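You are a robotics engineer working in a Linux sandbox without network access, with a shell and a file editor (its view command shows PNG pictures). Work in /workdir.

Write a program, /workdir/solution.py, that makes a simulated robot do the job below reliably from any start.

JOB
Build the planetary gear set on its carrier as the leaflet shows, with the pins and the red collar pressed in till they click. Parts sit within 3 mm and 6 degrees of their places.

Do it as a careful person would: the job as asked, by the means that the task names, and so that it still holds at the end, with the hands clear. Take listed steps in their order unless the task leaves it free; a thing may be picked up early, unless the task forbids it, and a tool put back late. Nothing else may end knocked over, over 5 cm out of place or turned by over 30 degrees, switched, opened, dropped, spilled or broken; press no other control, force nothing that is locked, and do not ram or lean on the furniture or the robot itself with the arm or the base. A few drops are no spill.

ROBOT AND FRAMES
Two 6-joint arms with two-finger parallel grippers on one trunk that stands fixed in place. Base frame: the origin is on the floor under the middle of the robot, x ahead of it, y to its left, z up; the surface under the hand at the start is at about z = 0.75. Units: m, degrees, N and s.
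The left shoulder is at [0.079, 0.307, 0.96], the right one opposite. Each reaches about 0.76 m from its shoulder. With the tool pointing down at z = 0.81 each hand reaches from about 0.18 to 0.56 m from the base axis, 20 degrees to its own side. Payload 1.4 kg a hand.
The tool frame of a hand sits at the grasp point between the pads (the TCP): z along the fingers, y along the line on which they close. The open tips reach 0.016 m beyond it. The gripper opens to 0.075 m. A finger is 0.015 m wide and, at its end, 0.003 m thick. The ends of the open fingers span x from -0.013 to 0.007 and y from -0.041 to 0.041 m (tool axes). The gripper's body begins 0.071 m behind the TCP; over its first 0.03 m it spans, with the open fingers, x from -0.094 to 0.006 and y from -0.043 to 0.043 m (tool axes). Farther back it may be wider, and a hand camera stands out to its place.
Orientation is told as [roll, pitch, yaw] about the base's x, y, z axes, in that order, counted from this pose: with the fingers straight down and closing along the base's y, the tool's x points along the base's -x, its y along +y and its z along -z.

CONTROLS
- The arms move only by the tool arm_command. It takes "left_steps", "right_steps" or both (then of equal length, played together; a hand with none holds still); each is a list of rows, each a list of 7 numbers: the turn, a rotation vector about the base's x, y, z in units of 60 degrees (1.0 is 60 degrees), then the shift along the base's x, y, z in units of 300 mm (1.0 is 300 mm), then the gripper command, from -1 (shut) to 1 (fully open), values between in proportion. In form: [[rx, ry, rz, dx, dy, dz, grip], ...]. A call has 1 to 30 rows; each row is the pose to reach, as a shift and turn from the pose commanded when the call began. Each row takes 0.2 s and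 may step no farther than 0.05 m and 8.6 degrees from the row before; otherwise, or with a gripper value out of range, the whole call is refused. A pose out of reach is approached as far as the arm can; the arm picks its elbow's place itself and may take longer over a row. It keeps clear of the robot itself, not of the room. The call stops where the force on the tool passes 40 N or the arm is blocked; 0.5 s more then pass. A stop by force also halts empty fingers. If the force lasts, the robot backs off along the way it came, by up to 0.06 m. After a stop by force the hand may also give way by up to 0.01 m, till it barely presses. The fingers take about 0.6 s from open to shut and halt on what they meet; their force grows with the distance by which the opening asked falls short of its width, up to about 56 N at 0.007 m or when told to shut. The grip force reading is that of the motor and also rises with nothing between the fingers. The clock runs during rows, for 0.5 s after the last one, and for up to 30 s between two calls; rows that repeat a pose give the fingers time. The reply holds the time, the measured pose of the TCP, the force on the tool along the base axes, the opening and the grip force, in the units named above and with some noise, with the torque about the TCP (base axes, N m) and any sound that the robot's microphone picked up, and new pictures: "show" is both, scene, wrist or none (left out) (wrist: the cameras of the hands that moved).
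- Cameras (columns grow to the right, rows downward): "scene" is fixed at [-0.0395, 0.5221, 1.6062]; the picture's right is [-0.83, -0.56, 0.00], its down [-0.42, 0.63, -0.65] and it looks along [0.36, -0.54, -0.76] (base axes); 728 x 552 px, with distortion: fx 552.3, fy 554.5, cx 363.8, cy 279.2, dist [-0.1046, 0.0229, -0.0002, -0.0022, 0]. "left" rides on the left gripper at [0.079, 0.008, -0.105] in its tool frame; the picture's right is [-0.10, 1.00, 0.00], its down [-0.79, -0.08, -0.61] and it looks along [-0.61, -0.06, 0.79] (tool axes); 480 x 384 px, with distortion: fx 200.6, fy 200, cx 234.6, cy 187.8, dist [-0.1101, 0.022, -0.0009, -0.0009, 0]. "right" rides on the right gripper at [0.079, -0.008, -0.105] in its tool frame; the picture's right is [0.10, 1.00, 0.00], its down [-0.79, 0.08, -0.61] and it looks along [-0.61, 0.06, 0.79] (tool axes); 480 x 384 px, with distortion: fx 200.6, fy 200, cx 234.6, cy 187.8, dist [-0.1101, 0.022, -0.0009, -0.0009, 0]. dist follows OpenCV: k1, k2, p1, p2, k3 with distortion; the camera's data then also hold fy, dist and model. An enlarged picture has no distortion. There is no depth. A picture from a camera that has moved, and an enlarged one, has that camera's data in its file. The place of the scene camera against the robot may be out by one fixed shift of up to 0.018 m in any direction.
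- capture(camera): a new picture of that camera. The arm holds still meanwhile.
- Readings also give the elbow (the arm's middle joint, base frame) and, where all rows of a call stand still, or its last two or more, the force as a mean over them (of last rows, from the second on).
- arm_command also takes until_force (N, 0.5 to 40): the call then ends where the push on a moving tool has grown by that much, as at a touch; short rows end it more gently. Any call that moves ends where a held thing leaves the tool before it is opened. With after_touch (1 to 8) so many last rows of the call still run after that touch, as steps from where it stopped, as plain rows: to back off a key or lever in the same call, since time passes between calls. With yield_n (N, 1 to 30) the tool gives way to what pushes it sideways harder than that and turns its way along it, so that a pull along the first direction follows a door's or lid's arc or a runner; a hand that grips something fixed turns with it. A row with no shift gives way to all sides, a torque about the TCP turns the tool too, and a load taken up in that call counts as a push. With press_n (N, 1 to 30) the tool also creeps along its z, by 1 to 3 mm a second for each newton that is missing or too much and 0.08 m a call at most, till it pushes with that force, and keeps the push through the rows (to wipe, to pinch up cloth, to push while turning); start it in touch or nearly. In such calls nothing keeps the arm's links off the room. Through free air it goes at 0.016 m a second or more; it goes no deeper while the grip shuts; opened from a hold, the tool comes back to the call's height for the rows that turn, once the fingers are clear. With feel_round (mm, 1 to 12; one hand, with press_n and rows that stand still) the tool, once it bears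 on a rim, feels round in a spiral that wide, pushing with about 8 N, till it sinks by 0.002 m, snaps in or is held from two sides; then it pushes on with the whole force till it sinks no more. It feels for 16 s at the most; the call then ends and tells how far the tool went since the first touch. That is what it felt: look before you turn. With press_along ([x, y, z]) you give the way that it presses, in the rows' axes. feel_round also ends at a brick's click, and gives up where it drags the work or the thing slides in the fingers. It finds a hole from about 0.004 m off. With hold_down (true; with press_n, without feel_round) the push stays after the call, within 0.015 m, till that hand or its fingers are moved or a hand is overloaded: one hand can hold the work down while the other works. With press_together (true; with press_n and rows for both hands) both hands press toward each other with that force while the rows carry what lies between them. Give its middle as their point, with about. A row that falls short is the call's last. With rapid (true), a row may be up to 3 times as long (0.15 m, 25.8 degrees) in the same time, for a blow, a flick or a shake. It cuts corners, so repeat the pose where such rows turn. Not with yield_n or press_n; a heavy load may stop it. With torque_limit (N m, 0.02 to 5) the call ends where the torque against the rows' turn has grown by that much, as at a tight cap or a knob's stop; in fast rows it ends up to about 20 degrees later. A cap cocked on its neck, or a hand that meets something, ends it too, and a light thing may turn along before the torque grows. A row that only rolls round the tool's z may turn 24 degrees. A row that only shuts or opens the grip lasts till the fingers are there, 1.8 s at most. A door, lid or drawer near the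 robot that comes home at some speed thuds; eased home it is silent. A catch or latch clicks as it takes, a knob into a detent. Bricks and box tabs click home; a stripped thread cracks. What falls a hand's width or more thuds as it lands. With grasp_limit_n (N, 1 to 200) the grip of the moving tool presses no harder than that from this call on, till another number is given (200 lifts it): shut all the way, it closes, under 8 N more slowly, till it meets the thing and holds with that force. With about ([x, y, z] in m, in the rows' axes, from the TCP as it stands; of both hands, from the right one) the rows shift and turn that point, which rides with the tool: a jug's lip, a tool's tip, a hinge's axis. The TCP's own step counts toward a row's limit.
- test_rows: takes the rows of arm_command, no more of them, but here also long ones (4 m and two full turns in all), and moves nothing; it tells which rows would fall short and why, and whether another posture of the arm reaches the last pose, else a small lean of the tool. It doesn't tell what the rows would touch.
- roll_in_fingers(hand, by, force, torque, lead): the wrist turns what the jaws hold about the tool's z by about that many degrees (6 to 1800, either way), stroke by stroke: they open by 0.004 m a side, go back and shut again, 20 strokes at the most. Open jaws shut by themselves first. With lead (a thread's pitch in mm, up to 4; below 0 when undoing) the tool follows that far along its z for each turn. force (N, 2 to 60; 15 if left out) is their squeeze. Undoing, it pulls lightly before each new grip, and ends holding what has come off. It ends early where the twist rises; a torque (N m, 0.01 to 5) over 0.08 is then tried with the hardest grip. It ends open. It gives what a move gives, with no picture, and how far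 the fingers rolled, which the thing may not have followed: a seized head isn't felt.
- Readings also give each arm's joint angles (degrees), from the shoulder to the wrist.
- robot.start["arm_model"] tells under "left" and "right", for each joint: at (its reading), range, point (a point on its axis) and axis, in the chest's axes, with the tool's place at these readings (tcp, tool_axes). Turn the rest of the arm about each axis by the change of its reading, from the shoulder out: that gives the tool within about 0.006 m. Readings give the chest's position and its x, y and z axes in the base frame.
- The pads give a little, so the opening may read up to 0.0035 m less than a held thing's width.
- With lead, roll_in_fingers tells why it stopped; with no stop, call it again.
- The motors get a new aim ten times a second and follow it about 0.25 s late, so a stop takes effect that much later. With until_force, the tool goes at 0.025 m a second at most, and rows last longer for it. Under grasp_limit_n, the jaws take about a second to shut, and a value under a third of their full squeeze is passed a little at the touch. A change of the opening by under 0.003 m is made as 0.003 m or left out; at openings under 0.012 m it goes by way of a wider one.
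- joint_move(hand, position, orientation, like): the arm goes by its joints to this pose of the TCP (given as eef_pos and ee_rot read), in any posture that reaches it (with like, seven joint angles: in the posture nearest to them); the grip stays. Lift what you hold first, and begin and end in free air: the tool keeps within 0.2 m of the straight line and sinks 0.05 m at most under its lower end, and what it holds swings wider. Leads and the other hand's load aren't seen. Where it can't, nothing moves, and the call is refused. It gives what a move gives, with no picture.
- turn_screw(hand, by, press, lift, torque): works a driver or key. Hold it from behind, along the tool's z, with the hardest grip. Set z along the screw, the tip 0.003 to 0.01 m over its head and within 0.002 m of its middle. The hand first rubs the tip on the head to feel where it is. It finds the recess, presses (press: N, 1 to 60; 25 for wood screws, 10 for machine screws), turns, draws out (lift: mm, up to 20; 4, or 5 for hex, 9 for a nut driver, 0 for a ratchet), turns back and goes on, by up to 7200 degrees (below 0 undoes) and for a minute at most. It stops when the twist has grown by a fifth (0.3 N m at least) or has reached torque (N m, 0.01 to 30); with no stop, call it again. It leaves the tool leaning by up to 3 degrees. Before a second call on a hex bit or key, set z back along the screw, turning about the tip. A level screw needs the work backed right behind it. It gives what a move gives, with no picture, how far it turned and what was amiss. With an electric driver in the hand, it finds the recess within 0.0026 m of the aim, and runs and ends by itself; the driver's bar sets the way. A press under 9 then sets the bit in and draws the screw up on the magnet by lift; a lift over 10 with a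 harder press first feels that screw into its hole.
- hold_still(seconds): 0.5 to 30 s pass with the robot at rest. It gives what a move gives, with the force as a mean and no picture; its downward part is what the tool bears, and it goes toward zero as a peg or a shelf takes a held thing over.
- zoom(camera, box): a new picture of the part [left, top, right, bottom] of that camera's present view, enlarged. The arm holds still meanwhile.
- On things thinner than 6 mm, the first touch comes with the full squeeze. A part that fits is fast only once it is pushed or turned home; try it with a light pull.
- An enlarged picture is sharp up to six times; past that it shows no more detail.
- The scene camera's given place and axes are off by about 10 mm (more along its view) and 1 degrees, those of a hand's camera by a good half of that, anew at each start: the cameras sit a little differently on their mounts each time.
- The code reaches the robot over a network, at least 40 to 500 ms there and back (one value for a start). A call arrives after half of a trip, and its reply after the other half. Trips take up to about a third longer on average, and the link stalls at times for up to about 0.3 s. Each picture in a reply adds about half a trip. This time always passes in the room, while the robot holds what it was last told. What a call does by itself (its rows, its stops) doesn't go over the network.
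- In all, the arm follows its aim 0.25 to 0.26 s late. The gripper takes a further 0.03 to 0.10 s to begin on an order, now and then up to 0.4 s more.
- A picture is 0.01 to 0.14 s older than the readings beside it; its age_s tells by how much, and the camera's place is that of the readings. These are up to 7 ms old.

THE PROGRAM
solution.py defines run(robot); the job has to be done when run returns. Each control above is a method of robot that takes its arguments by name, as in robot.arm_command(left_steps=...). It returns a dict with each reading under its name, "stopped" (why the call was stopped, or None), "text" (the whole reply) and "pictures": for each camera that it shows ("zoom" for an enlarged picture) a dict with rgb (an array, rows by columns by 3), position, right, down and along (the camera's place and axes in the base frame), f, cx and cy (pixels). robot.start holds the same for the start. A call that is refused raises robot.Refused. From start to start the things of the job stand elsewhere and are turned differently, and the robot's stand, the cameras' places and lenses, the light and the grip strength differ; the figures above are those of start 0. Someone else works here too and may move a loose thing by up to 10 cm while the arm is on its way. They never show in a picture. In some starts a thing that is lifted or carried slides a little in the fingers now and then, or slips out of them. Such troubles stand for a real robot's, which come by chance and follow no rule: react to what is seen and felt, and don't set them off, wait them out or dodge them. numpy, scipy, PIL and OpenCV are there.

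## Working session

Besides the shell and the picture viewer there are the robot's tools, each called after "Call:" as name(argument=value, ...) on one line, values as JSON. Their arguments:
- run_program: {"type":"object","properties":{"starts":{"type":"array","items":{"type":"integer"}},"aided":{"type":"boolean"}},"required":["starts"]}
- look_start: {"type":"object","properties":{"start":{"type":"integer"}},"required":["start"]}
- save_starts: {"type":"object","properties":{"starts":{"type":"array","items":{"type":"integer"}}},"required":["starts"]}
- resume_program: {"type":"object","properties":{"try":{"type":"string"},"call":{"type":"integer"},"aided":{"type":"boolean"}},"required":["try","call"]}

Start 0 reads:
time_s: 0.0
left_eef_pos: [0.2912, 0.4114, 0.9846]
left_ee_rot: [0.6, 0.4, 0.0]
left_ft_force: [-0.3, -0.1, -0.6]
left_torque: [0.03, 0.0, -0.01]
left_finger_gap: 0.075
left_finger_force: 0.1
left_joint angles: [-21.7, 5.6, 0.0, 97.8, 76.8, 90.7, -21.6]
left_elbow: [0.1019, 0.317, 1.2231]
right_eef_pos: [0.331, -0.2153, 0.9859]
right_ee_rot: [0.3, -0.2, 0.1]
right_ft_force: [-0.3, -0.6, -0.2]
right_torque: [-0.01, 0.01, 0.02]
right_finger_gap: 0.075
right_finger_force: 0.0
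right_joint angles: [14.9, 11.5, 0.0, 90.5, 77.7, 89.7, 14.9]
right_elbow: [0.1301, -0.281, 1.2186]
chest position: [0.0001, 0.0001, 0.9599]
chest axes: [[1.0, 0.0, 0.0], [0.0, 1.0, 0.0], [0.0, 0.0, 1.0]]
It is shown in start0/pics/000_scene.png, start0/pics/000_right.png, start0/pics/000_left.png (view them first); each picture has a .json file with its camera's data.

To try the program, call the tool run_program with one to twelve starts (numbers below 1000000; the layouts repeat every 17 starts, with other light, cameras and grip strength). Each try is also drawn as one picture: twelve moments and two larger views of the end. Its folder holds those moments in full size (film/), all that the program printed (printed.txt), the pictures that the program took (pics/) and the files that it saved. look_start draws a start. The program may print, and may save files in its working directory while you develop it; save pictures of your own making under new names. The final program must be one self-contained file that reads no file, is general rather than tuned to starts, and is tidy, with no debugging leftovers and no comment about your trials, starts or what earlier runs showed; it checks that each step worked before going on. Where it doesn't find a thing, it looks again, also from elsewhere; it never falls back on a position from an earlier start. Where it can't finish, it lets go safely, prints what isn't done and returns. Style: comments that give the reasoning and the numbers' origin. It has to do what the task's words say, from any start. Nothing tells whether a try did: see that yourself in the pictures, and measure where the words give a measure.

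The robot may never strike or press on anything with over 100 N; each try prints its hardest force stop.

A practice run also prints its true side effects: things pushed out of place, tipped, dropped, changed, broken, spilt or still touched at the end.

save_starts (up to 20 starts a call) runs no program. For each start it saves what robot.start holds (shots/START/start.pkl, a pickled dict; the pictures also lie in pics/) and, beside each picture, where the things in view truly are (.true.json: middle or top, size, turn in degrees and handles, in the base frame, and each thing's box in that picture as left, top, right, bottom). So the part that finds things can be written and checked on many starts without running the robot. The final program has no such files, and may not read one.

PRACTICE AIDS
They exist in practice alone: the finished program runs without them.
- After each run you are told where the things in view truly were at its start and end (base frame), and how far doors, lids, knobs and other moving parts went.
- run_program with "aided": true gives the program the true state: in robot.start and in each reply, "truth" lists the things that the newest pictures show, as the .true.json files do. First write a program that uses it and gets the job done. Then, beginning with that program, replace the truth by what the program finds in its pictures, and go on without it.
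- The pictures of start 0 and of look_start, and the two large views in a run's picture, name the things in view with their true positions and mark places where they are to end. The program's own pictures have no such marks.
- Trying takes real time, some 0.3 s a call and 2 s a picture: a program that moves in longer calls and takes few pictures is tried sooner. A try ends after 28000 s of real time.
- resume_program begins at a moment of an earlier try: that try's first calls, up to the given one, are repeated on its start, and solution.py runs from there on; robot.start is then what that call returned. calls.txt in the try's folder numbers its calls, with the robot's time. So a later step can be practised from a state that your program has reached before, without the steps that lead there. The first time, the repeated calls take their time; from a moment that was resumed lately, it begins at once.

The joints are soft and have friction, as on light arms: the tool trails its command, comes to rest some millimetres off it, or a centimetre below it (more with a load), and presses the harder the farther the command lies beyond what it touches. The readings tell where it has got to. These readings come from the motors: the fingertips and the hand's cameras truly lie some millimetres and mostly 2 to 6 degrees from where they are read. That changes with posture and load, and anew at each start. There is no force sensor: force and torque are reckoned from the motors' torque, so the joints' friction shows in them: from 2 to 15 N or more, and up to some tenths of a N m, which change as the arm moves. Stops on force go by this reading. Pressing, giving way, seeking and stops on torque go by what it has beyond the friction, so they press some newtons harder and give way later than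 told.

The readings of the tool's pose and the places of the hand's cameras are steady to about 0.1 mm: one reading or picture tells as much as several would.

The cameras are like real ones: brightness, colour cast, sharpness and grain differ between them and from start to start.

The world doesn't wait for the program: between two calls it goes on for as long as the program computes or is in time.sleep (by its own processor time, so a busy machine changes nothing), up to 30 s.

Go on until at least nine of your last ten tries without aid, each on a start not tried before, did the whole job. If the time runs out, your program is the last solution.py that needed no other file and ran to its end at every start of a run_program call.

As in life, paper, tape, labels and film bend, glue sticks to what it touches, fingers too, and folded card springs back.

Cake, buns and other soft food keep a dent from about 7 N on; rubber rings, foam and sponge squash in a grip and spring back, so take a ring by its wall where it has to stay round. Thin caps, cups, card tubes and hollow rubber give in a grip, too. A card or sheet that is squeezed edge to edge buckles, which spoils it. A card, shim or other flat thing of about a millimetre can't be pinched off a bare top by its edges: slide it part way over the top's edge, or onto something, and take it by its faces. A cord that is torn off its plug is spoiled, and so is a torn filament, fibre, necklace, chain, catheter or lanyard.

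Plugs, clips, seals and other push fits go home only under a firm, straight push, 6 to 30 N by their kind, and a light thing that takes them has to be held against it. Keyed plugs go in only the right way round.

```bash
cd /workdir; ls -laR . | head -50; cat start0/pics/*.json; nproc; free -g; python3 -c "import cv2, scipy, numpy; print(cv2.__version__, scipy.__version__, numpy.__version__)"; pip list 2>/dev/null
```

```text
.:
total 16
drwxr-xr-x  4 agent agent 4096 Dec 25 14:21 .
drwxr-xr-x 22 root  root  4096 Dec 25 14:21 ..
drwxr-xr-x  2 agent agent 4096 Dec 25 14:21 pics
drwxr-xr-x  3 agent agent 4096 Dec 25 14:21 start0

./pics:
total 8
drwxr-xr-x 2 agent agent 4096 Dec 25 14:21 .
drwxr-xr-x 4 agent agent 4096 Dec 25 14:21 ..

./start0:
total 12
drwxr-xr-x 3 agent agent 4096 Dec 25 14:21 .
drwxr-xr-x 4 agent agent 4096 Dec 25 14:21 ..
drwxr-xr-x 2 agent agent 4096 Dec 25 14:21 pics

./start0/pics:
total 1172
drwxr-xr-x 2 agent agent   4096 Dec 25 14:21 .
drwxr-xr-x 3 agent agent   4096 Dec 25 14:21 ..
-rw-r--r-- 1 agent agent    278 Jan  1  1970 000_left.json
-rw-r--r-- 1 agent agent 279945 Jan  1  1970 000_left.png
-rw-r--r-- 1 agent agent    277 Jan  1  1970 000_right.json
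-rw-r--r-- 1 agent agent 260865 Jan  1  1970 000_right.png
-rw-r--r-- 1 agent agent    278 Jan  1  1970 000_scene.json
-rw-r--r-- 1 agent agent 631914 Jan  1  1970 000_scene.png
{"position": [0.2137, 0.4197, 1.0901], "right": [0.0984, 0.9951, 0.0107], "down": [0.7919, -0.0848, 0.6047], "along": [0.6027, -0.0511, -0.7964], "f": 200.6, "cx": 234.6, "cy": 187.8, "fy": 200.0, "dist": [-0.1101, 0.022, -0.0009, -0.0009, 0], "model": "radial", "age_s": 0.017}{"position": [0.2509, -0.2251, 1.0904], "right": [-0.097, 0.9952, 0.0057], "down": [0.7856, 0.0731, 0.6144], "along": [0.6111, 0.0641, -0.7889], "f": 200.6, "cx": 234.6, "cy": 187.8, "fy": 200.0, "dist": [-0.1101, 0.022, -0.0009, -0.0009, 0], "model": "radial", "age_s": 0.031}{"position": [-0.0395, 0.5221, 1.6062], "right": [-0.8298, -0.5581, 0.0], "down": [-0.424, 0.6303, -0.6504], "along": [0.363, -0.5397, -0.7596], "f": 552.3, "cx": 363.8, "cy": 279.2, "fy": 554.5, "dist": [-0.1046, 0.0229, -0.0002, -0.0022, 0], "model": "radial", "age_s": 0.123}2
               total        used        free      shared  buff/cache   available
Mem:               3           0           3           0           0           3
Swap:              0           0           0
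4.12.0 1.16.1 2.3.5
```

View /workdir/start0/pics/000_scene.png

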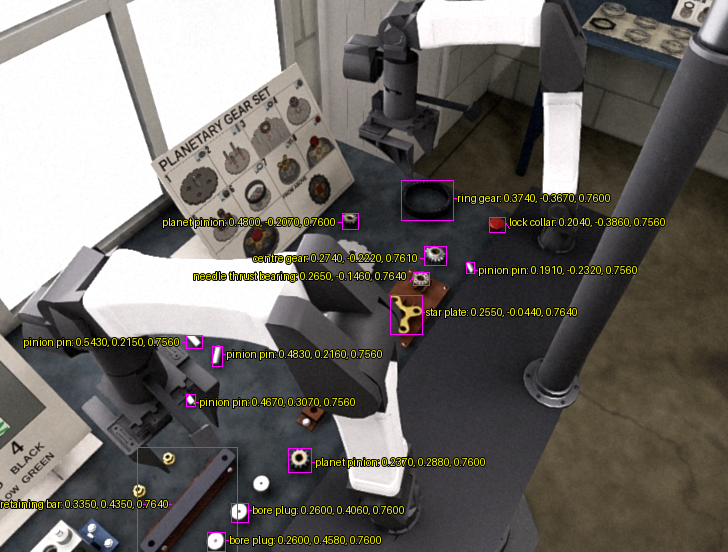

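View /workdir/start0/pics/000_right.png

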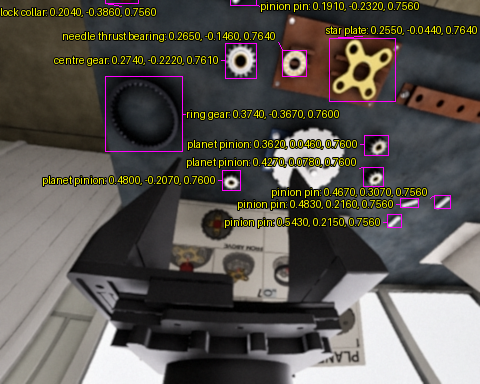

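View /workdir/start0/pics/000_left.png

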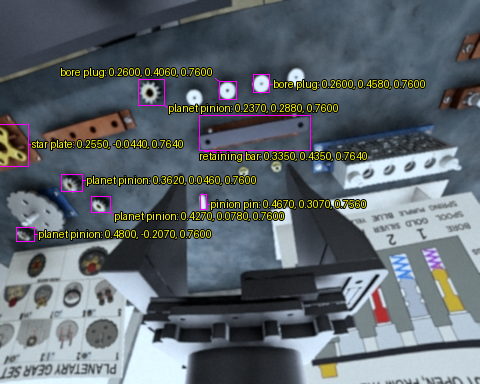

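Call:
save_starts(starts=[0,1,2,3,4,5,6,7,8,9,10,11,12,13,14,15,16])

```text
shots/0: start.pkl, pics/000_scene.true.json, pics/000_right.true.json, pics/000_left.true.json
shots/1: start.pkl, pics/000_scene.true.json, pics/000_right.true.json, pics/000_left.true.json
shots/2: start.pkl, pics/000_scene.true.json, pics/000_right.true.json, pics/000_left.true.json
shots/3: start.pkl, pics/000_scene.true.json, pics/000_right.true.json, pics/000_left.true.json
shots/4: start.pkl, pics/000_scene.true.json, pics/000_right.true.json, pics/000_left.true.json
shots/5: start.pkl, pics/000_scene.true.json, pics/000_right.true.json, pics/000_left.true.json
shots/6: start.pkl, pics/000_scene.true.json, pics/000_right.true.json, pics/000_left.true.json
shots/7: start.pkl, pics/000_scene.true.json, pics/000_right.true.json, pics/000_left.true.json
shots/8: start.pkl, pics/000_scene.true.json, pics/000_right.true.json, pics/000_left.true.json
shots/9: start.pkl, pics/000_scene.true.json, pics/000_right.true.json, pics/000_left.true.json
shots/10: start.pkl, pics/000_scene.true.json, pics/000_right.true.json, pics/000_left.true.json
shots/11: start.pkl, pics/000_scene.true.json, pics/000_right.true.json, pics/000_left.true.json
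shots/12: start.pkl, pics/000_scene.true.json, pics/000_right.true.json, pics/000_left.true.json
shots/13: start.pkl, pics/000_scene.true.json, pics/000_right.true.json, pics/000_left.true.json
shots/14: start.pkl, pics/000_scene.true.json, pics/000_right.true.json, pics/000_left.true.json
shots/15: start.pkl, pics/000_scene.true.json, pics/000_right.true.json, pics/000_left.true.json
shots/16: start.pkl, pics/000_scene.true.json, pics/000_right.true.json, pics/000_left.true.json
```

```bash
cd /workdir; ls shots/0 shots/0/pics; for c in scene right left; do cat shots/0/pics/000_$c.true.json; echo; done; python3 -c "
import pickle
d=pickle.load(open('shots/0/start.pkl','rb'))
for k,v in d.items():
    if k=='pictures':
        for c,p in v.items(): print(c,{a:(b if a!='rgb' else b.shape) for a,b in p.items()})
    else: print(k,v)
"
```

```text
shots/0:
pics
start.pkl

shots/0/pics:
000_left.json
000_left.png
000_left.true.json
000_right.json
000_right.png
000_right.true.json
000_scene.json
000_scene.png
000_scene.true.json
{"time_s": 0.0, "things": [{"name": "needle thrust bearing", "centre": [0.265, -0.146, 0.764], "size": [0.033, 0.033, 0.004], "yaw": -87.0, "tilt": 0, "foot_top_z": [0.762, 0.766], "box": [413, 272, 429, 285]}, {"name": "centre gear", "centre": [0.274, -0.222, 0.761], "size": [0.044, 0.044, 0.022], "yaw": -169.0, "tilt": 0, "foot_top_z": [0.75, 0.771], "box": [424, 246, 446, 265]}, {"name": "planet pinion", "centre": [0.48, -0.207, 0.76], "size": [0.033, 0.033, 0.02], "yaw": 22.0, "tilt": 0, "foot_top_z": [0.75, 0.77], "box": [342, 213, 358, 229]}, {"name": "planet pinion", "centre": [0.237, 0.288, 0.76], "size": [0.033, 0.033, 0.02], "yaw": -148.0, "tilt": 0, "foot_top_z": [0.75, 0.77], "box": [288, 448, 311, 472]}, {"name": "planet pinion", "centre":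 [0.362, 0.046, 0.76], "size": [0.033, 0.033, 0.02], "yaw": -115.0, "tilt": 0, "foot_top_z": [0.75, 0.77]}, {"name": "planet pinion", "centre": [0.427, 0.078, 0.76], "size": [0.033, 0.033, 0.02], "yaw": 78.0, "tilt": 0, "foot_top_z": [0.75, 0.77]}, {"name": "ring gear", "centre": [0.374, -0.367, 0.76], "size": [0.118, 0.118, 0.02], "yaw": -45.0, "tilt": 0, "foot_top_z": [0.75, 0.77], "box": [401, 180, 453, 220]}, {"name": "star plate", "centre": [0.255, -0.044, 0.764], "size": [0.092, 0.092, 0.005], "yaw": -45.0, "tilt": 0, "foot_top_z": [0.762, 0.767], "box": [390, 295, 422, 334]}, {"name": "pinion pin", "centre": [0.483, 0.216, 0.756], "size": [0.012, 0.012, 0.036], "yaw": -58.0, "tilt": 90, "foot_top_z": [0.75, 0.762], "box": [212, 346, 222, 366]}, {"name": "pinion pin", "centre": [0.543, 0.215, 0.756], "size": [0.012, 0.012, 0.036], "yaw": -12.0, "tilt": 90, "foot_top_z": [0.75, 0.762], "box": [186, 335, 202, 348]}, {"name": "pinion pin", "centre": [0.467, 0.307, 0.756], "size": [0.012, 0.012, 0.036], "yaw": 168.0, "tilt": 90, "foot_top_z": [0.75, 0.762], "box": [186, 394, 195, 406]}, {"name": "pinion pin", "centre": [0.191, -0.232, 0.756], "size": [0.012, 0.012, 0.036], "yaw": -40.0, "tilt": 90, "foot_top_z": [0.75, 0.762], "box": [466, 262, 474, 273]}, {"name": "lock collar", "centre": [0.204, -0.386, 0.756], "size": [0.036, 0.036, 0.012], "yaw": 17.0, "tilt": 0, "foot_top_z": [0.75, 0.762], "box": [489, 217, 505, 232]}, {"name": "retaining bar", "centre": [0.335, 0.435, 0.764], "size": [0.188, 0.026, 0.005], "yaw": -90.0, "tilt": 0, "foot_top_z": [0.762, 0.767], "box": [137, 447, 237, 558]}, {"name": "bore plug", "centre": [0.26, 0.406, 0.76], "size": [0.024, 0.024, 0.02], "yaw": -90.0, "tilt": 0, "foot_top_z": [0.75, 0.77], "box": [231, 503, 248, 522]}, {"name":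 "bore plug", "centre": [0.26, 0.458, 0.76], "size": [0.024, 0.024, 0.02], "yaw": -90.0, "tilt": 0, "foot_top_z": [0.75, 0.77], "box": [207, 532, 225, 551]}]}
{"time_s": 0.0, "things": [{"name": "needle thrust bearing", "centre": [0.265, -0.146, 0.764], "size": [0.033, 0.033, 0.004], "yaw": -87.0, "tilt": 0, "foot_top_z": [0.762, 0.766], "box": [282, 50, 306, 76]}, {"name": "centre gear", "centre": [0.274, -0.222, 0.761], "size": [0.044, 0.044, 0.022], "yaw": -169.0, "tilt": 0, "foot_top_z": [0.75, 0.771], "box": [225, 43, 256, 78]}, {"name": "planet pinion", "centre": [0.48, -0.207, 0.76], "size": [0.033, 0.033, 0.02], "yaw": 22.0, "tilt": 0, "foot_top_z": [0.75, 0.77], "box": [222, 170, 240, 190]}, {"name": "planet pinion", "centre": [0.237, 0.288, 0.76], "size": [0.033, 0.033, 0.02], "yaw": -148.0, "tilt": 0, "foot_top_z": [0.75, 0.77]}, {"name": "planet pinion", "centre": [0.362, 0.046, 0.76], "size": [0.033, 0.033, 0.02], "yaw": -115.0, "tilt": 0, "foot_top_z": [0.75, 0.77], "box": [364, 135, 388, 155]}, {"name": "planet pinion", "centre": [0.427, 0.078, 0.76], "size": [0.033, 0.033, 0.02], "yaw": 78.0, "tilt": 0, "foot_top_z": [0.75, 0.77], "box": [363, 167, 383, 186]}, {"name": "ring gear", "centre": [0.374, -0.367, 0.76], "size": [0.118, 0.118, 0.02], "yaw": -45.0, "tilt": 0, "foot_top_z": [0.75, 0.77], "box": [105, 76, 182, 151]}, {"name": "star plate", "centre": [0.255, -0.044, 0.764], "size": [0.092, 0.092, 0.005], "yaw": -45.0, "tilt": 0, "foot_top_z": [0.762, 0.767], "box": [329, 38, 395, 101]}, {"name": "pinion pin", "centre": [0.483, 0.216, 0.756], "size": [0.012, 0.012, 0.036], "yaw": -58.0, "tilt": 90, "foot_top_z": [0.75, 0.762], "box": [400, 198, 418, 207]}, {"name": "pinion pin", "centre": [0.543, 0.215, 0.756], "size": [0.012, 0.012, 0.036], "yaw": -12.0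, "tilt": 90, "foot_top_z": [0.75, 0.762], "box": [387, 214, 401, 227]}, {"name": "pinion pin", "centre": [0.467, 0.307, 0.756], "size": [0.012, 0.012, 0.036], "yaw": 168.0, "tilt": 90, "foot_top_z": [0.75, 0.762], "box": [434, 195, 450, 208]}, {"name": "pinion pin", "centre": [0.191, -0.232, 0.756], "size": [0.012, 0.012, 0.036], "yaw": -40.0, "tilt": 90, "foot_top_z": [0.75, 0.762], "box": [230, -20, 256, 5]}, {"name": "lock collar", "centre": [0.204, -0.386, 0.756], "size": [0.036, 0.036, 0.012], "yaw": 17.0, "tilt": 0, "foot_top_z": [0.75, 0.762], "box": [105, -17, 138, 3]}, {"name": "retaining bar", "centre": [0.335, 0.435, 0.764], "size": [0.188, 0.026, 0.005], "yaw": -90.0, "tilt": 0, "foot_top_z": [0.762, 0.767]}, {"name": "bore plug", "centre": [0.26, 0.406, 0.76], "size": [0.024, 0.024, 0.02], "yaw": -90.0, "tilt": 0, "foot_top_z": [0.75, 0.77]}, {"name": "bore plug", "centre": [0.26, 0.458, 0.76], "size": [0.024, 0.024, 0.02], "yaw": -90.0, "tilt": 0, "foot_top_z": [0.75, 0.77]}]}
{"time_s": 0.0, "things": [{"name": "needle thrust bearing", "centre": [0.265, -0.146, 0.764], "size": [0.033, 0.033, 0.004], "yaw": -87.0, "tilt": 0, "foot_top_z": [0.762, 0.766]}, {"name": "centre gear", "centre": [0.274, -0.222, 0.761], "size": [0.044, 0.044, 0.022], "yaw": -169.0, "tilt": 0, "foot_top_z": [0.75, 0.771]}, {"name": "planet pinion", "centre": [0.48, -0.207, 0.76], "size": [0.033, 0.033, 0.02], "yaw": 22.0, "tilt": 0, "foot_top_z": [0.75, 0.77], "box": [16, 227, 34, 241]}, {"name": "planet pinion", "centre": [0.237, 0.288, 0.76], "size": [0.033, 0.033, 0.02], "yaw": -148.0, "tilt": 0, "foot_top_z": [0.75, 0.77], "box": [138, 79, 164, 105]}, {"name": "planet pinion", "centre": [0.362, 0.046, 0.76], "size": [0.033, 0.033, 0.02], "yaw": -115.0, "tilt": 0, "foot_top_z":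 [0.75, 0.77], "box": [61, 174, 82, 191]}, {"name": "planet pinion", "centre": [0.427, 0.078, 0.76], "size": [0.033, 0.033, 0.02], "yaw": 78.0, "tilt": 0, "foot_top_z": [0.75, 0.77], "box": [91, 196, 110, 212]}, {"name": "ring gear", "centre": [0.374, -0.367, 0.76], "size": [0.118, 0.118, 0.02], "yaw": -45.0, "tilt": 0, "foot_top_z": [0.75, 0.77]}, {"name": "star plate", "centre": [0.255, -0.044, 0.764], "size": [0.092, 0.092, 0.005], "yaw": -45.0, "tilt": 0, "foot_top_z": [0.762, 0.767], "box": [-18, 124, 28, 166]}, {"name": "pinion pin", "centre": [0.483, 0.216, 0.756], "size": [0.012, 0.012, 0.036], "yaw": -58.0, "tilt": 90, "foot_top_z": [0.75, 0.762]}, {"name": "pinion pin", "centre": [0.543, 0.215, 0.756], "size": [0.012, 0.012, 0.036], "yaw": -12.0, "tilt": 90, "foot_top_z": [0.75, 0.762]}, {"name": "pinion pin", "centre": [0.467, 0.307, 0.756], "size": [0.012, 0.012, 0.036], "yaw": 168.0, "tilt": 90, "foot_top_z": [0.75, 0.762], "box": [200, 194, 206, 209]}, {"name": "pinion pin", "centre": [0.191, -0.232, 0.756], "size": [0.012, 0.012, 0.036], "yaw": -40.0, "tilt": 90, "foot_top_z": [0.75, 0.762]}, {"name": "lock collar", "centre": [0.204, -0.386, 0.756], "size": [0.036, 0.036, 0.012], "yaw": 17.0, "tilt": 0, "foot_top_z": [0.75, 0.762]}, {"name": "retaining bar", "centre": [0.335, 0.435, 0.764], "size": [0.188, 0.026, 0.005], "yaw": -90.0, "tilt": 0, "foot_top_z": [0.762, 0.767], "box": [199, 115, 310, 150]}, {"name": "bore plug", "centre": [0.26, 0.406, 0.76], "size": [0.024, 0.024, 0.02], "yaw": -90.0, "tilt": 0, "foot_top_z": [0.75, 0.77], "box": [219, 81, 236, 99]}, {"name": "bore plug", "centre": [0.26, 0.458, 0.76], "size": [0.024, 0.024, 0.02], "yaw": -90.0, "tilt": 0, "foot_top_z": [0.75, 0.77], "box": [253, 74, 269, 92]}]}
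stopped None
text time_s: 0.0
left_eef_pos: [0.2912, 0.4114, 0.9846]
left_ee_rot: [0.6, 0.4, 0.0]
left_ft_force: [-0.3, -0.1, -0.6]
left_torque: [0.03, 0.0, -0.01]
left_finger_gap: 0.075
left_finger_force: 0.1
left_joint angles: [-21.7, 5.6, 0.0, 97.8, 76.8, 90.7, -21.6]
left_elbow: [0.1019, 0.317, 1.2231]
right_eef_pos: [0.331, -0.2153, 0.9859]
right_ee_rot: [0.3, -0.2, 0.1]
right_ft_force: [-0.3, -0.6, -0.2]
right_torque: [-0.01, 0.01, 0.02]
right_finger_gap: 0.075
right_finger_force: 0.0
right_joint angles: [14.9, 11.5, 0.0, 90.5, 77.7, 89.7, 14.9]
right_elbow: [0.1301, -0.281, 1.2186]
chest position: [0.0001, 0.0001, 0.9599]
chest axes: [[1.0, 0.0, 0.0], [0.0, 1.0, 0.0], [0.0, 0.0, 1.0]]
time_s 0.0
left_eef_pos [0.2912, 0.4114, 0.9846]
left_ee_rot [0.6, 0.4, 0.0]
left_ft_force [-0.3, -0.1, -0.6]
left_torque [0.03, 0.0, -0.01]
left_finger_gap 0.075
left_finger_force 0.1
left_joint angles [-21.7, 5.6, 0.0, 97.8, 76.8, 90.7, -21.6]
left_elbow [0.1019, 0.317, 1.2231]
right_eef_pos [0.331, -0.2153, 0.9859]
right_ee_rot [0.3, -0.2, 0.1]
right_ft_force [-0.3, -0.6, -0.2]
right_torque [-0.01, 0.01, 0.02]
right_finger_gap 0.075
right_finger_force 0.0
right_joint angles [14.9, 11.5, 0.0, 90.5, 77.7, 89.7, 14.9]
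right_elbow [0.1301, -0.281, 1.2186]
chest position [0.0001, 0.0001, 0.9599]
chest axes [[1.0, 0.0, 0.0], [0.0, 1.0, 0.0], [0.0, 0.0, 1.0]]
scene {'position': array([-0.0395,  0.5221,  1.6062]), 'right': array([-0.8298, -0.5581,  0.    ]), 'down': array([-0.424 ,  0.6303, -0.6504]), 'along': array([ 0.363 , -0.5397, -0.7596]), 'f': 552.3, 'cx': 363.8, 'cy': 279.2, 'fy': 554.5, 'dist': array([-0.1046,  0.0229, -0.0002, -0.0022,  0.    ]), 'model': 'radial', 'age_s': 0.123, 'rgb': (552, 728, 3)}
right {'position': array([ 0.2509, -0.2251,  1.0904]), 'right': array([-0.097 ,  0.9952,  0.0057]), 'down': array([0.7856, 0.0731, 0.6144]), 'along': array([ 0.6111,  0.0641, -0.7889]), 'f': 200.6, 'cx': 234.6, 'cy': 187.8, 'fy': 200.0, 'dist': array([-0.1101,  0.022 , -0.0009, -0.0009,  0.    ]), 'model': 'radial', 'age_s': 0.031, 'rgb': (384, 480, 3)}
left {'position': array([0.2137, 0.4197, 1.0901]), 'right': array([0.0984, 0.9951, 0.0107]), 'down': array([ 0.7919, -0.0848,  0.6047]), 'along': array([ 0.6027, -0.0511, -0.7964]), 'f': 200.6, 'cx': 234.6, 'cy': 187.8, 'fy': 200.0, 'dist': array([-0.1101,  0.022 , -0.0009, -0.0009,  0.    ]), 'model': 'radial', 'age_s': 0.017, 'rgb': (384, 480, 3)}
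arm_model {'left': {'at': [-21.65, 5.59, 0.0, 97.79, 76.81, 90.74, -21.62], 'range': [[-148.0, 173.0], [-88.0, 118.0], [0.0, 0.0], [2.0, 175.0], [-88.0, 88.0], [2.0, 178.0], [-118.0, 118.0]], 'point': [[0.06, 0.3, -0.0409], [0.0786, 0.3074, 0.0], [0.0786, 0.3074, 0.0], [0.1025, 0.3168, 0.2627], [0.3369, 0.4099, 0.2644], [0.3734, 0.4244, 0.1903], [0.3364, 0.4102, 0.1551]], 'axis': [[0.0, 0.0, -1.0], [-0.369, 0.9294, 0.0], [0.0, 0.0, 0.0], [-0.369, 0.9294, 0.0], [-0.369, 0.9294, 0.0], [0.9294, 0.369, -0.0032], [0.0078, -0.0109, 0.9999]], 'slides': [False, False, False, False, False, False, False], 'tcp': [0.2914, 0.4116, 0.0245], 'tool_axes': [[-1.0, -0.0007, 0.0078], [-0.0006, 0.9999, 0.0109], [-0.0078, 0.0109, -0.9999]]}, 'right': {'at': [14.92, 11.53, 0.0, 90.49, 77.73, 89.74, 14.87], 'range': [[-148.0, 173.0], [-88.0, 118.0], [0.0, 0.0], [2.0, 175.0], [-88.0, 88.0], [2.0, 178.0], [-118.0, 118.0]], 'point': [[0.06, -0.3, -0.0409], [0.0793, -0.2948, 0.0], [0.0793, -0.2948, 0.0], [0.1303, -0.2812, 0.2587], [0.3739, -0.2163, 0.2664], [0.4124, -0.2061, 0.1925], [0.3744, -0.216, 0.1571]], 'axis': [[0.0, 0.0, 1.0], [-0.2575, 0.9663, 0.0], [0.0, 0.0, 0.0], [-0.2575, 0.9663, 0.0], [-0.2575, 0.9663, 0.0], [-0.9663, -0.2575, -0.0045], [0.0031, 0.0056, -1.0]], 'slides': [False, False, False, False, False, False, False], 'tcp': [0.3308, -0.2154, 0.0259], 'tool_axes': [[-1.0, -0.0009, -0.0031], [-0.0009, 1.0, 0.0056], [0.0031, 0.0056, -1.0]]}}
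```

Call:
look_start(start=1)

```text
time_s: 0.0
left_eef_pos: [0.276, 0.4406, 0.9817]
left_ee_rot: [0.8, 0.1, 0.0]
left_ft_force: [0.4, -0.2, -0.3]
left_torque: [0.01, -0.01, 0.0]
left_finger_gap: 0.0749
left_finger_force: 0.1
left_joint angles: [-28.0, 4.8, 0.0, 99.2, 75.7, 90.7, -28.0]
left_elbow: [0.0968, 0.32, 1.223]
right_eef_pos: [0.3339, -0.21, 0.9856]
right_ee_rot: [0.2, 0.0, 0.1]
right_ft_force: [1.1, -0.9, -0.7]
right_torque: [-0.01, 0.02, 0.01]
right_finger_gap: 0.0749
right_finger_force: 0.0
right_joint angles: [15.8, 12.8, 0.0, 89.1, 78.2, 89.8, 15.7]
right_elbow: [0.135, -0.2791, 1.217]
chest position: [0.0002, -0.0001, 0.9601]
chest axes: [[1.0, 0.0, 0.0], [0.0, 1.0, 0.0], [0.0, 0.0, 1.0]]
pictures: runs/002_start1/pics/000_scene.png, runs/002_start1/pics/000_right.png, runs/002_start1/pics/000_left.png
```

```bash
cd /workdir; cat > mont.py <<'E'
import sys, cv2, numpy as np
def montage(files,out,cols,scale=1.0):
    ims=[cv2.imread(f) if isinstance(f,str) else f for f in files]
    ims=[cv2.resize(i,None,fx=scale,fy=scale,interpolation=cv2.INTER_AREA if scale<1 else cv2.INTER_CUBIC) for i in ims]
    h=max(i.shape[0] for i in ims); w=max(i.shape[1] for i in ims)
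    rows=(len(ims)+cols-1)//cols
    M=np.zeros((rows*h,cols*w,3),np.uint8)
    for k,i in enumerate(ims):
        r,c=divmod(k,cols); M[r*h:r*h+i.shape[0],c*w:c*w+i.shape[1]]=i
    cv2.imwrite(out,M)
if __name__=='__main__':
    montage(sys.argv[4:],sys.argv[1],int(sys.argv[2]),float(sys.argv[3]))
E
mkdir -p v; python3 mont.py v/a.png 3 0.9 shots/{1,2,3,4,5,6}/pics/000_scene.png
python3 - <<'E'
import json,pickle
for s in range(17):
    t=json.load(open(f'shots/{s}/pics/000_scene.true.json'))['things']
    d=pickle.load(open(f'shots/{s}/start.pkl','rb'))
    print(s,d['left_eef_pos'],d['right_eef_pos'],d['scene']['position'], d['chest position'])
    for x in sorted(t,key=lambda x:x['name']):
        if x['name'] in('bore plug','retaining bar'):continue
        print('    ',x['name'],x['centre'],x['yaw'],x['tilt'],end=';')
    print()
E
```

```text
Traceback (most recent call last):
  File "<stdin>", line 5, in <module>
KeyError: 'scene'
```

```bash
cd /workdir; python3 - <<'E'
import json,pickle
for s in range(17):
    t=json.load(open(f'shots/{s}/pics/000_scene.true.json'))['things']
    d=pickle.load(open(f'shots/{s}/start.pkl','rb'))
    print(s,d['left_eef_pos'],d['right_eef_pos'],d['pictures']['scene']['position'], d['pictures']['scene']['along'])
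    for x in sorted(t,key=lambda x:x['name']):
        if x['name'] in('bore plug','retaining bar'):continue
        print(' ',x['name'].split()[-1][:4] if 'gear' not in x['name'] else x['name'][:4],*x['centre'],int(x['yaw']),x['tilt'],end=';')
    print()
E
```

```text
0 [0.2912, 0.4114, 0.9846] [0.331, -0.2153, 0.9859] [-0.0395  0.5221  1.6062] [ 0.363  -0.5397 -0.7596]
  cent 0.274 -0.222 0.761 -169 0;  coll 0.204 -0.386 0.756 17 0;  bear 0.265 -0.146 0.764 -87 0;  pin 0.483 0.216 0.756 -58 90;  pin 0.543 0.215 0.756 -12 90;  pin 0.467 0.307 0.756 168 90;  pin 0.191 -0.232 0.756 -40 90;  pini 0.48 -0.207 0.76 22 0;  pini 0.237 0.288 0.76 -148 0;  pini 0.362 0.046 0.76 -115 0;  pini 0.427 0.078 0.76 78 0;  ring 0.374 -0.367 0.76 -45 0;  plat 0.255 -0.044 0.764 -45 0;
1 [0.276, 0.4406, 0.9817] [0.3339, -0.21, 0.9856] [-0.202  -0.82    2.2161] [ 0.3373  0.4859 -0.8063]
  cent 0.261 -0.297 0.761 -122 0;  coll 0.302 -0.227 0.756 151 0;  bear 0.305 -0.088 0.764 -90 0;  pin 0.465 0.18 0.756 103 90;  pin 0.53 0.213 0.756 -56 90;  pin 0.496 0.362 0.756 61 90;  pin 0.441 0.227 0.756 174 90;  pini 0.415 0.178 0.76 -129 0;  pini 0.263 0.158 0.76 96 0;  pini 0.563 -0.144 0.76 84 0;  pini 0.445 0.292 0.76 93 0;  ring 0.425 -0.255 0.76 -23 0;  plat 0.305 0.006 0.764 -45 0;
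2 [0.3067, 0.378, 0.9833] [0.2689, -0.2881, 0.9851] [-0.3368 -1.2785  1.7142] [ 0.4305  0.708  -0.5598]
  cent 0.273 -0.297 0.761 166 0;  coll 0.298 -0.401 0.756 -169 0;  bear 0.305 -0.138 0.764 -90 0;  pin 0.403 0.028 0.756 -136 90;  pin 0.394 -0.136 0.756 13 90;  pin 0.396 0.077 0.756 -47 90;  pin 0.466 0.062 0.756 90 90;  pini 0.261 0.188 0.76 -135 0;  pini 0.442 0.167 0.76 -75 0;  pini 0.526 0.183 0.76 -105 0;  pini 0.514 0.064 0.76 -178 0;  ring 0.443 -0.306 0.76 -23 0;  plat 0.305 -0.044 0.764 -45 0;
3 [0.3166, 0.1052, 0.986] [0.301, -0.1491, 1.0119] [0.2033 0.7186 1.3627] [ 0.3357 -0.73   -0.5953]
  cent 0.482 -0.24 0.761 109 0;  coll 0.507 -0.311 0.756 117 0;  bear 0.455 -0.038 0.764 -90 0;  pin 0.399 0.218 0.756 -161 90;  pin 0.588 0.29 0.756 32 90;  pin 0.54 -0.123 0.756 -137 90;  pin 0.471 0.394 0.756 89 90;  carr 0.61 0.02 0.786 -90 0;  pini 0.482 -0.145 0.76 -86 0;  pini 0.564 0.153 0.76 -134 0;  pini 0.592 0.412 0.76 5 0;  pini 0.761 0.317 0.76 169 0;  ring 0.639 -0.211 0.76 -6 0;  plat 0.455 0.056 0.764 -45 0;
4 [0.3318, 0.214, 0.9858] [0.2682, -0.0525, 0.9859] [ 0.2793 -0.5279  1.4414] [ 0.209   0.6672 -0.715 ]
  cent 0.348 -0.1 0.761 60 0;  coll 0.37 -0.207 0.756 -96 0;  bear 0.345 0.012 0.764 -89 0;  pin 0.546 0.327 0.756 -6 90;  pin 0.441 0.196 0.756 169 90;  pin 0.315 0.24 0.756 144 90;  pin 0.503 0.451 0.756 104 90;  carr 0.51 0.07 0.786 -90 0;  pini 0.667 0.331 0.76 5 0;  pini 0.497 0.393 0.76 -19 0;  pini 0.515 0.179 0.76 -156 0;  pini 0.506 0.242 0.76 31 0;  ring 0.482 -0.155 0.76 2 0;  plat 0.355 0.106 0.764 -45 0;
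5 [0.3166, 0.2337, 0.9848] [0.2647, -0.0689, 0.9858] [0.2591 0.8084 1.3964] [ 0.2293 -0.7582 -0.6103]
  cent 0.411 -0.209 0.761 -42 0;  coll 0.485 -0.068 0.756 123 0;  bear 0.415 0.005 0.764 -87 0;  pin 0.767 0.296 0.756 158 90;  pin 0.556 0.461 0.756 -51 90;  pin 0.471 0.367 0.756 133 90;  pin 0.354 0.351 0.756 -177 90;  carr 0.56 0.07 0.786 -90 0;  pini 0.572 0.335 0.76 -104 0;  pini 0.561 0.23 0.76 -80 0;  pini 0.502 0.288 0.76 112 0;  pini 0.38 0.264 0.76 17 0;  ring 0.555 -0.201 0.76 -145 0;  plat 0.405 0.106 0.764 -45 0;
6 [0.3011, 0.1426, 0.9856] [0.3125, -0.115, 0.9857] [-0.0575  0.9803  1.534 ] [ 0.3701 -0.7381 -0.5641]
  cent 0.32 -0.289 0.761 -180 0;  leaf 0.711 -0.015 0.883 -89 0;  coll 0.317 -0.154 0.756 -90 0;  bear 0.345 -0.041 0.764 -85 0;  pin 0.637 0.305 0.756 80 90;  pin 0.586 0.337 0.756 52 90;  pin 0.541 0.195 0.756 -37 90;  pin 0.554 -0.094 0.756 75 90;  carr 0.51 0.02 0.786 -90 0;  pini 0.324 0.39 0.76 81 0;  pini 0.48 0.175 0.76 30 0;  pini 0.301 0.293 0.76 -120 0;  pini 0.478 0.329 0.76 -138 0;  ring 0.458 -0.213 0.76 -76 0;  plat 0.355 0.056 0.764 -45 0;
7 [0.2923, 0.4177, 0.984] [0.2723, -0.1935, 1.0326] [0.1771 0.5238 1.6752] [ 0.2353 -0.5328 -0.8129]
  cent 0.376 -0.296 0.761 -125 0;  coll 0.565 -0.225 0.756 35 0;  bear 0.405 -0.138 0.764 -90 0;  pin 0.386 0.152 0.756 -123 90;  pin 0.64 -0.178 0.756 0 90;  pin 0.364 0.084 0.756 -171 90;  pin 0.44 -0.267 0.756 66 90;  pini 0.515 0.2 0.76 66 0;  pini 0.524 0.303 0.76 59 0;  pini 0.629 0.149 0.76 -63 0;  pini 0.369 0.25 0.76 -108 0;  ring 0.619 -0.387 0.76 -176 0;  plat 0.405 -0.044 0.764 -45 0;
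8 [0.3108, 0.1234, 0.9859] [0.2862, -0.1727, 0.9856] [0.2177 0.9933 1.547 ] [ 0.1707 -0.8145 -0.5544]
  cent 0.324 -0.208 0.761 134 0;  coll 0.307 -0.348 0.756 174 0;  bear 0.355 -0.088 0.764 -90 0;  pin 0.598 0.114 0.756 -122 90;  pin 0.407 0.133 0.756 -94 90;  pin 0.449 -0.144 0.756 -1 90;  pin 0.609 -0.08 0.756 112 90;  carr 0.51 -0.03 0.786 -90 0;  pini 0.526 -0.162 0.76 96 0;  pini 0.564 0.301 0.76 146 0;  pini 0.484 0.182 0.76 86 0;  pini 0.49 0.259 0.76 127 0;  ring 0.488 -0.28 0.76 -148 0;  plat 0.355 0.006 0.764 -45 0;
9 [0.2851, 0.4255, 0.9852] [0.3447, -0.2654, 0.9864] [0.3636 0.5999 1.621 ] [ 0.102  -0.6777 -0.7283]
  cent 0.444 -0.313 0.761 164 0;  coll 0.595 -0.208 0.756 -170 0;  bear 0.394 -0.147 0.764 -95 0;  pin 0.742 0.137 0.756 -46 90;  pin 0.591 0.19 0.756 164 90;  pin 0.357 0.168 0.756 119 90;  pin 0.395 -0.219 0.756 86 90;  pini 0.51 0.016 0.76 98 0;  pini 0.364 0.073 0.76 -1 0;  pini 0.362 0.276 0.76 34 0;  pini 0.571 0.059 0.76 35 0;  ring 0.574 -0.348 0.76 -93 0;  plat 0.405 -0.044 0.764 -45 0;
10 [0.2795, 0.4378, 0.9848] [0.3268, -0.2167, 0.9857] [ 0.1818 -0.6866  1.3905] [ 0.2468  0.7274 -0.6403]
  cent 0.262 -0.231 0.761 138 0;  coll 0.278 -0.151 0.756 125 0;  bear 0.305 -0.088 0.764 -90 0;  pin 0.436 0.333 0.756 -138 90;  pin 0.25 0.117 0.756 10 90;  pin 0.369 0.188 0.756 77 90;  pin 0.271 0.201 0.756 -172 90;  pini 0.526 0.227 0.76 90 0;  pini 0.432 0.198 0.76 -92 0;  pini 0.451 -0.172 0.76 -66 0;  pini 0.492 0.308 0.76 -169 0;  ring 0.371 -0.284 0.76 -93 0;  plat 0.305 0.006 0.764 -45 0;
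11 [0.2828, 0.4294, 0.9838] [0.3166, -0.2355, 1.024] [0.1439 0.2946 1.7774] [ 0.261  -0.2647 -0.9283]
  cent 0.49 -0.207 0.761 -8 0;  coll 0.309 -0.32 0.756 63 0;  bear 0.305 -0.088 0.764 -90 0;  pin 0.449 0.089 0.756 58 90;  pin 0.535 0.078 0.756 169 90;  pin 0.442 0.158 0.756 116 90;  pin 0.554 -0.08 0.756 -60 90;  pini 0.386 0.259 0.76 162 0;  pini 0.609 0.287 0.76 -110 0;  pini 0.351 0.327 0.76 72 0;  pini 0.249 0.168 0.76 -99 0;  ring 0.455 -0.33 0.76 -43 0;  plat 0.305 0.006 0.764 -45 0;
12 [0.3366, 0.2051, 0.9858] [0.3145, -0.1095, 0.9855] [0.135  1.0052 1.6875] [ 0.2608 -0.6952 -0.6698]
  cent 0.322 -0.188 0.761 62 0;  coll 0.554 -0.122 0.756 -135 0;  bear 0.355 -0.038 0.764 -90 0;  pin 0.441 0.32 0.756 -48 90;  pin 0.4 0.39 0.756 57 90;  pin 0.314 0.15 0.756 111 90;  pin 0.319 0.339 0.756 -155 90;  carr 0.51 0.02 0.786 -90 0;  pini 0.296 0.208 0.76 137 0;  pini 0.506 0.221 0.76 164 0;  pini 0.733 0.185 0.76 -52 0;  pini 0.304 0.386 0.76 177 0;  ring 0.441 -0.217 0.76 -93 0;  plat 0.355 0.056 0.764 -45 0;
13 [0.2931, 0.1612, 1.0291] [0.2644, -0.0672, 1.0065] [-0.0026  1.0041  1.6329] [ 0.2634 -0.7289 -0.6319]
  cent 0.289 -0.229 0.761 -78 0;  coll 0.52 -0.089 0.756 104 0;  bear 0.304 -0.048 0.764 -86 0;  pin 0.247 0.165 0.756 -65 90;  pin 0.525 0.224 0.756 -95 90;  pin 0.472 0.309 0.756 45 90;  pin 0.548 0.183 0.756 176 90;  carr 0.46 0.02 0.786 -90 0;  pini 0.386 0.366 0.76 65 0;  pini 0.259 0.327 0.76 -87 0;  pini 0.45 0.165 0.76 80 0;  pini 0.265 0.265 0.76 178 0;  ring 0.485 -0.223 0.76 -159 0;  plat 0.305 0.056 0.764 -45 0;
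14 [0.2673, 0.0585, 0.9866] [0.2856, -0.1718, 1.0148] [0.0699 0.6255 1.4035] [ 0.2373 -0.6909 -0.6829]
  cent 0.29 -0.175 0.761 52 0;  leaf 0.639 -0.042 0.883 -87 0;  coll 0.408 -0.193 0.756 -116 0;  bear 0.242 -0.089 0.763 -89 27;  pin 0.255 0.101 0.76 90 90;  pin 0.498 0.192 0.756 -74 90;  pin 0.463 0.129 0.756 79 90;  pin 0.255 0.299 0.756 -133 90;  carr 0.41 -0.03 0.786 -90 0;  pini 0.456 0.259 0.76 -123 0;  pini 0.35 0.212 0.76 153 0;  pini 0.385 0.098 0.76 -3 0;  pini 0.198 0.141 0.76 6 0;  ring 0.322 -0.326 0.76 123 0;  plat 0.255 0.006 0.764 -45 0;
15 [0.2422, 0.4858, 0.9849] [0.3147, -0.1088, 0.9855] [0.1211 0.3072 1.7327] [ 0.3236 -0.2419 -0.9148]
  cent 0.371 -0.179 0.761 -34 0;  coll 0.425 -0.244 0.756 -93 0;  bear 0.355 0.012 0.764 -90 0;  pin 0.422 0.372 0.756 -52 90;  pin 0.338 0.287 0.756 131 90;  pin 0.509 0.286 0.756 -79 90;  pin 0.439 -0.034 0.756 -50 90;  pini 0.571 0.355 0.76 -93 0;  pini 0.483 0.351 0.76 6 0;  pini 0.532 0.221 0.76 -108 0;  pini 0.308 0.406 0.76 0 0;  ring 0.521 -0.163 0.76 88 0;  plat 0.355 0.106 0.764 -45 0;
16 [0.2925, 0.4104, 0.9834] [0.3061, -0.249, 1.0168] [ 0.1354 -0.8384  1.1961] [ 0.324   0.8489 -0.4175]
  cent 0.259 -0.322 0.761 3 0;  coll 0.244 -0.39 0.756 139 0;  bear 0.315 -0.151 0.761 -89 18;  pin 0.412 0.078 0.756 -65 90;  pin 0.395 0.156 0.756 170 90;  pin 0.552 0.147 0.756 104 90;  pini 0.388 -0.209 0.76 119 0;  pini 0.566 0.262 0.76 137 0;  pini 0.495 0.102 0.76 46 0;  pini 0.361 0.293 0.76 111 0;  ring 0.402 -0.366 0.76 147 0;  plat 0.305 -0.044 0.764 -45 0;
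```

View /workdir/v/a.png

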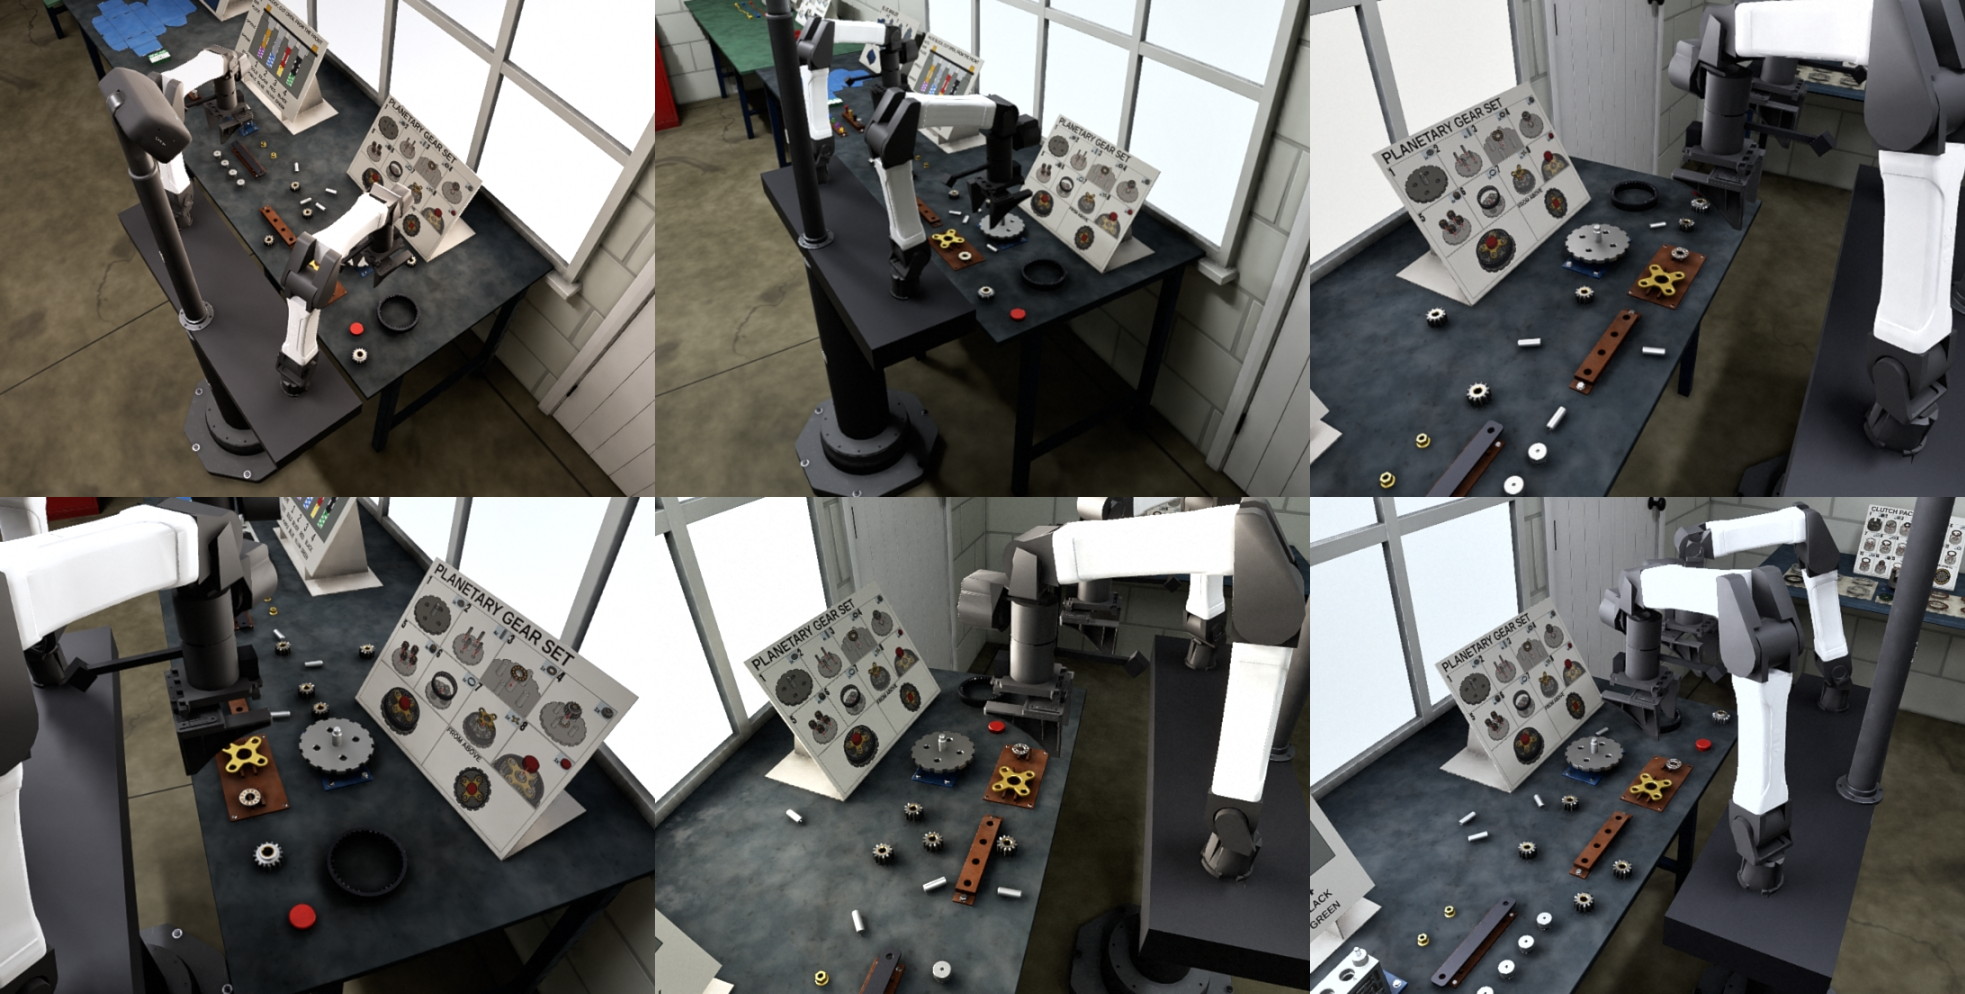

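View /workdir/runs/002_start1/pics/000_scene.png

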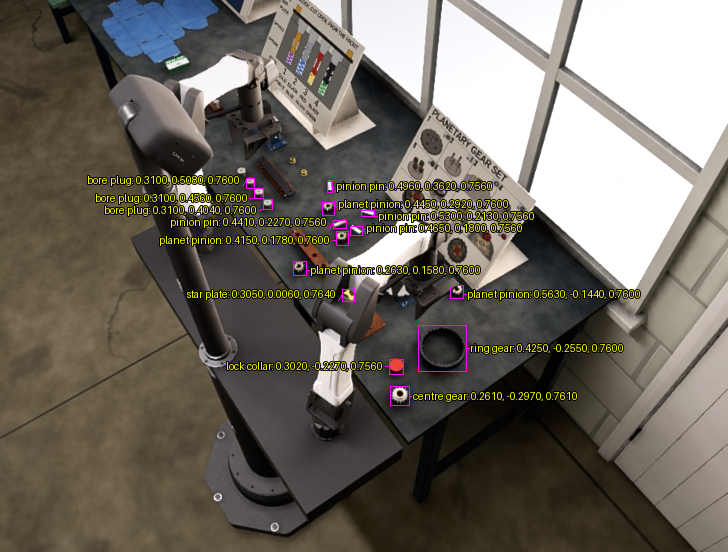

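```bash
cd /workdir; cat > solution.py <<'E'
import numpy as np
def run(robot):
    print([m for m in dir(robot) if not m.startswith('_')])
    for box in ([390,60,728,410],[430,90,600,230],[520,150,710,300],[400,170,560,310],[490,230,660,380],[315,230,430,330],[220,250,340,370],[340,380,470,480]):
        r=robot.zoom(camera='scene',box=box)
        p=r['pictures']['zoom']
        print({k:(v if k!='rgb' else v.shape) for k,v in p.items()})
    print(r['text'])
    print(r.keys())
    print(r.get('truth'))
E
```

```text
(no output)
```

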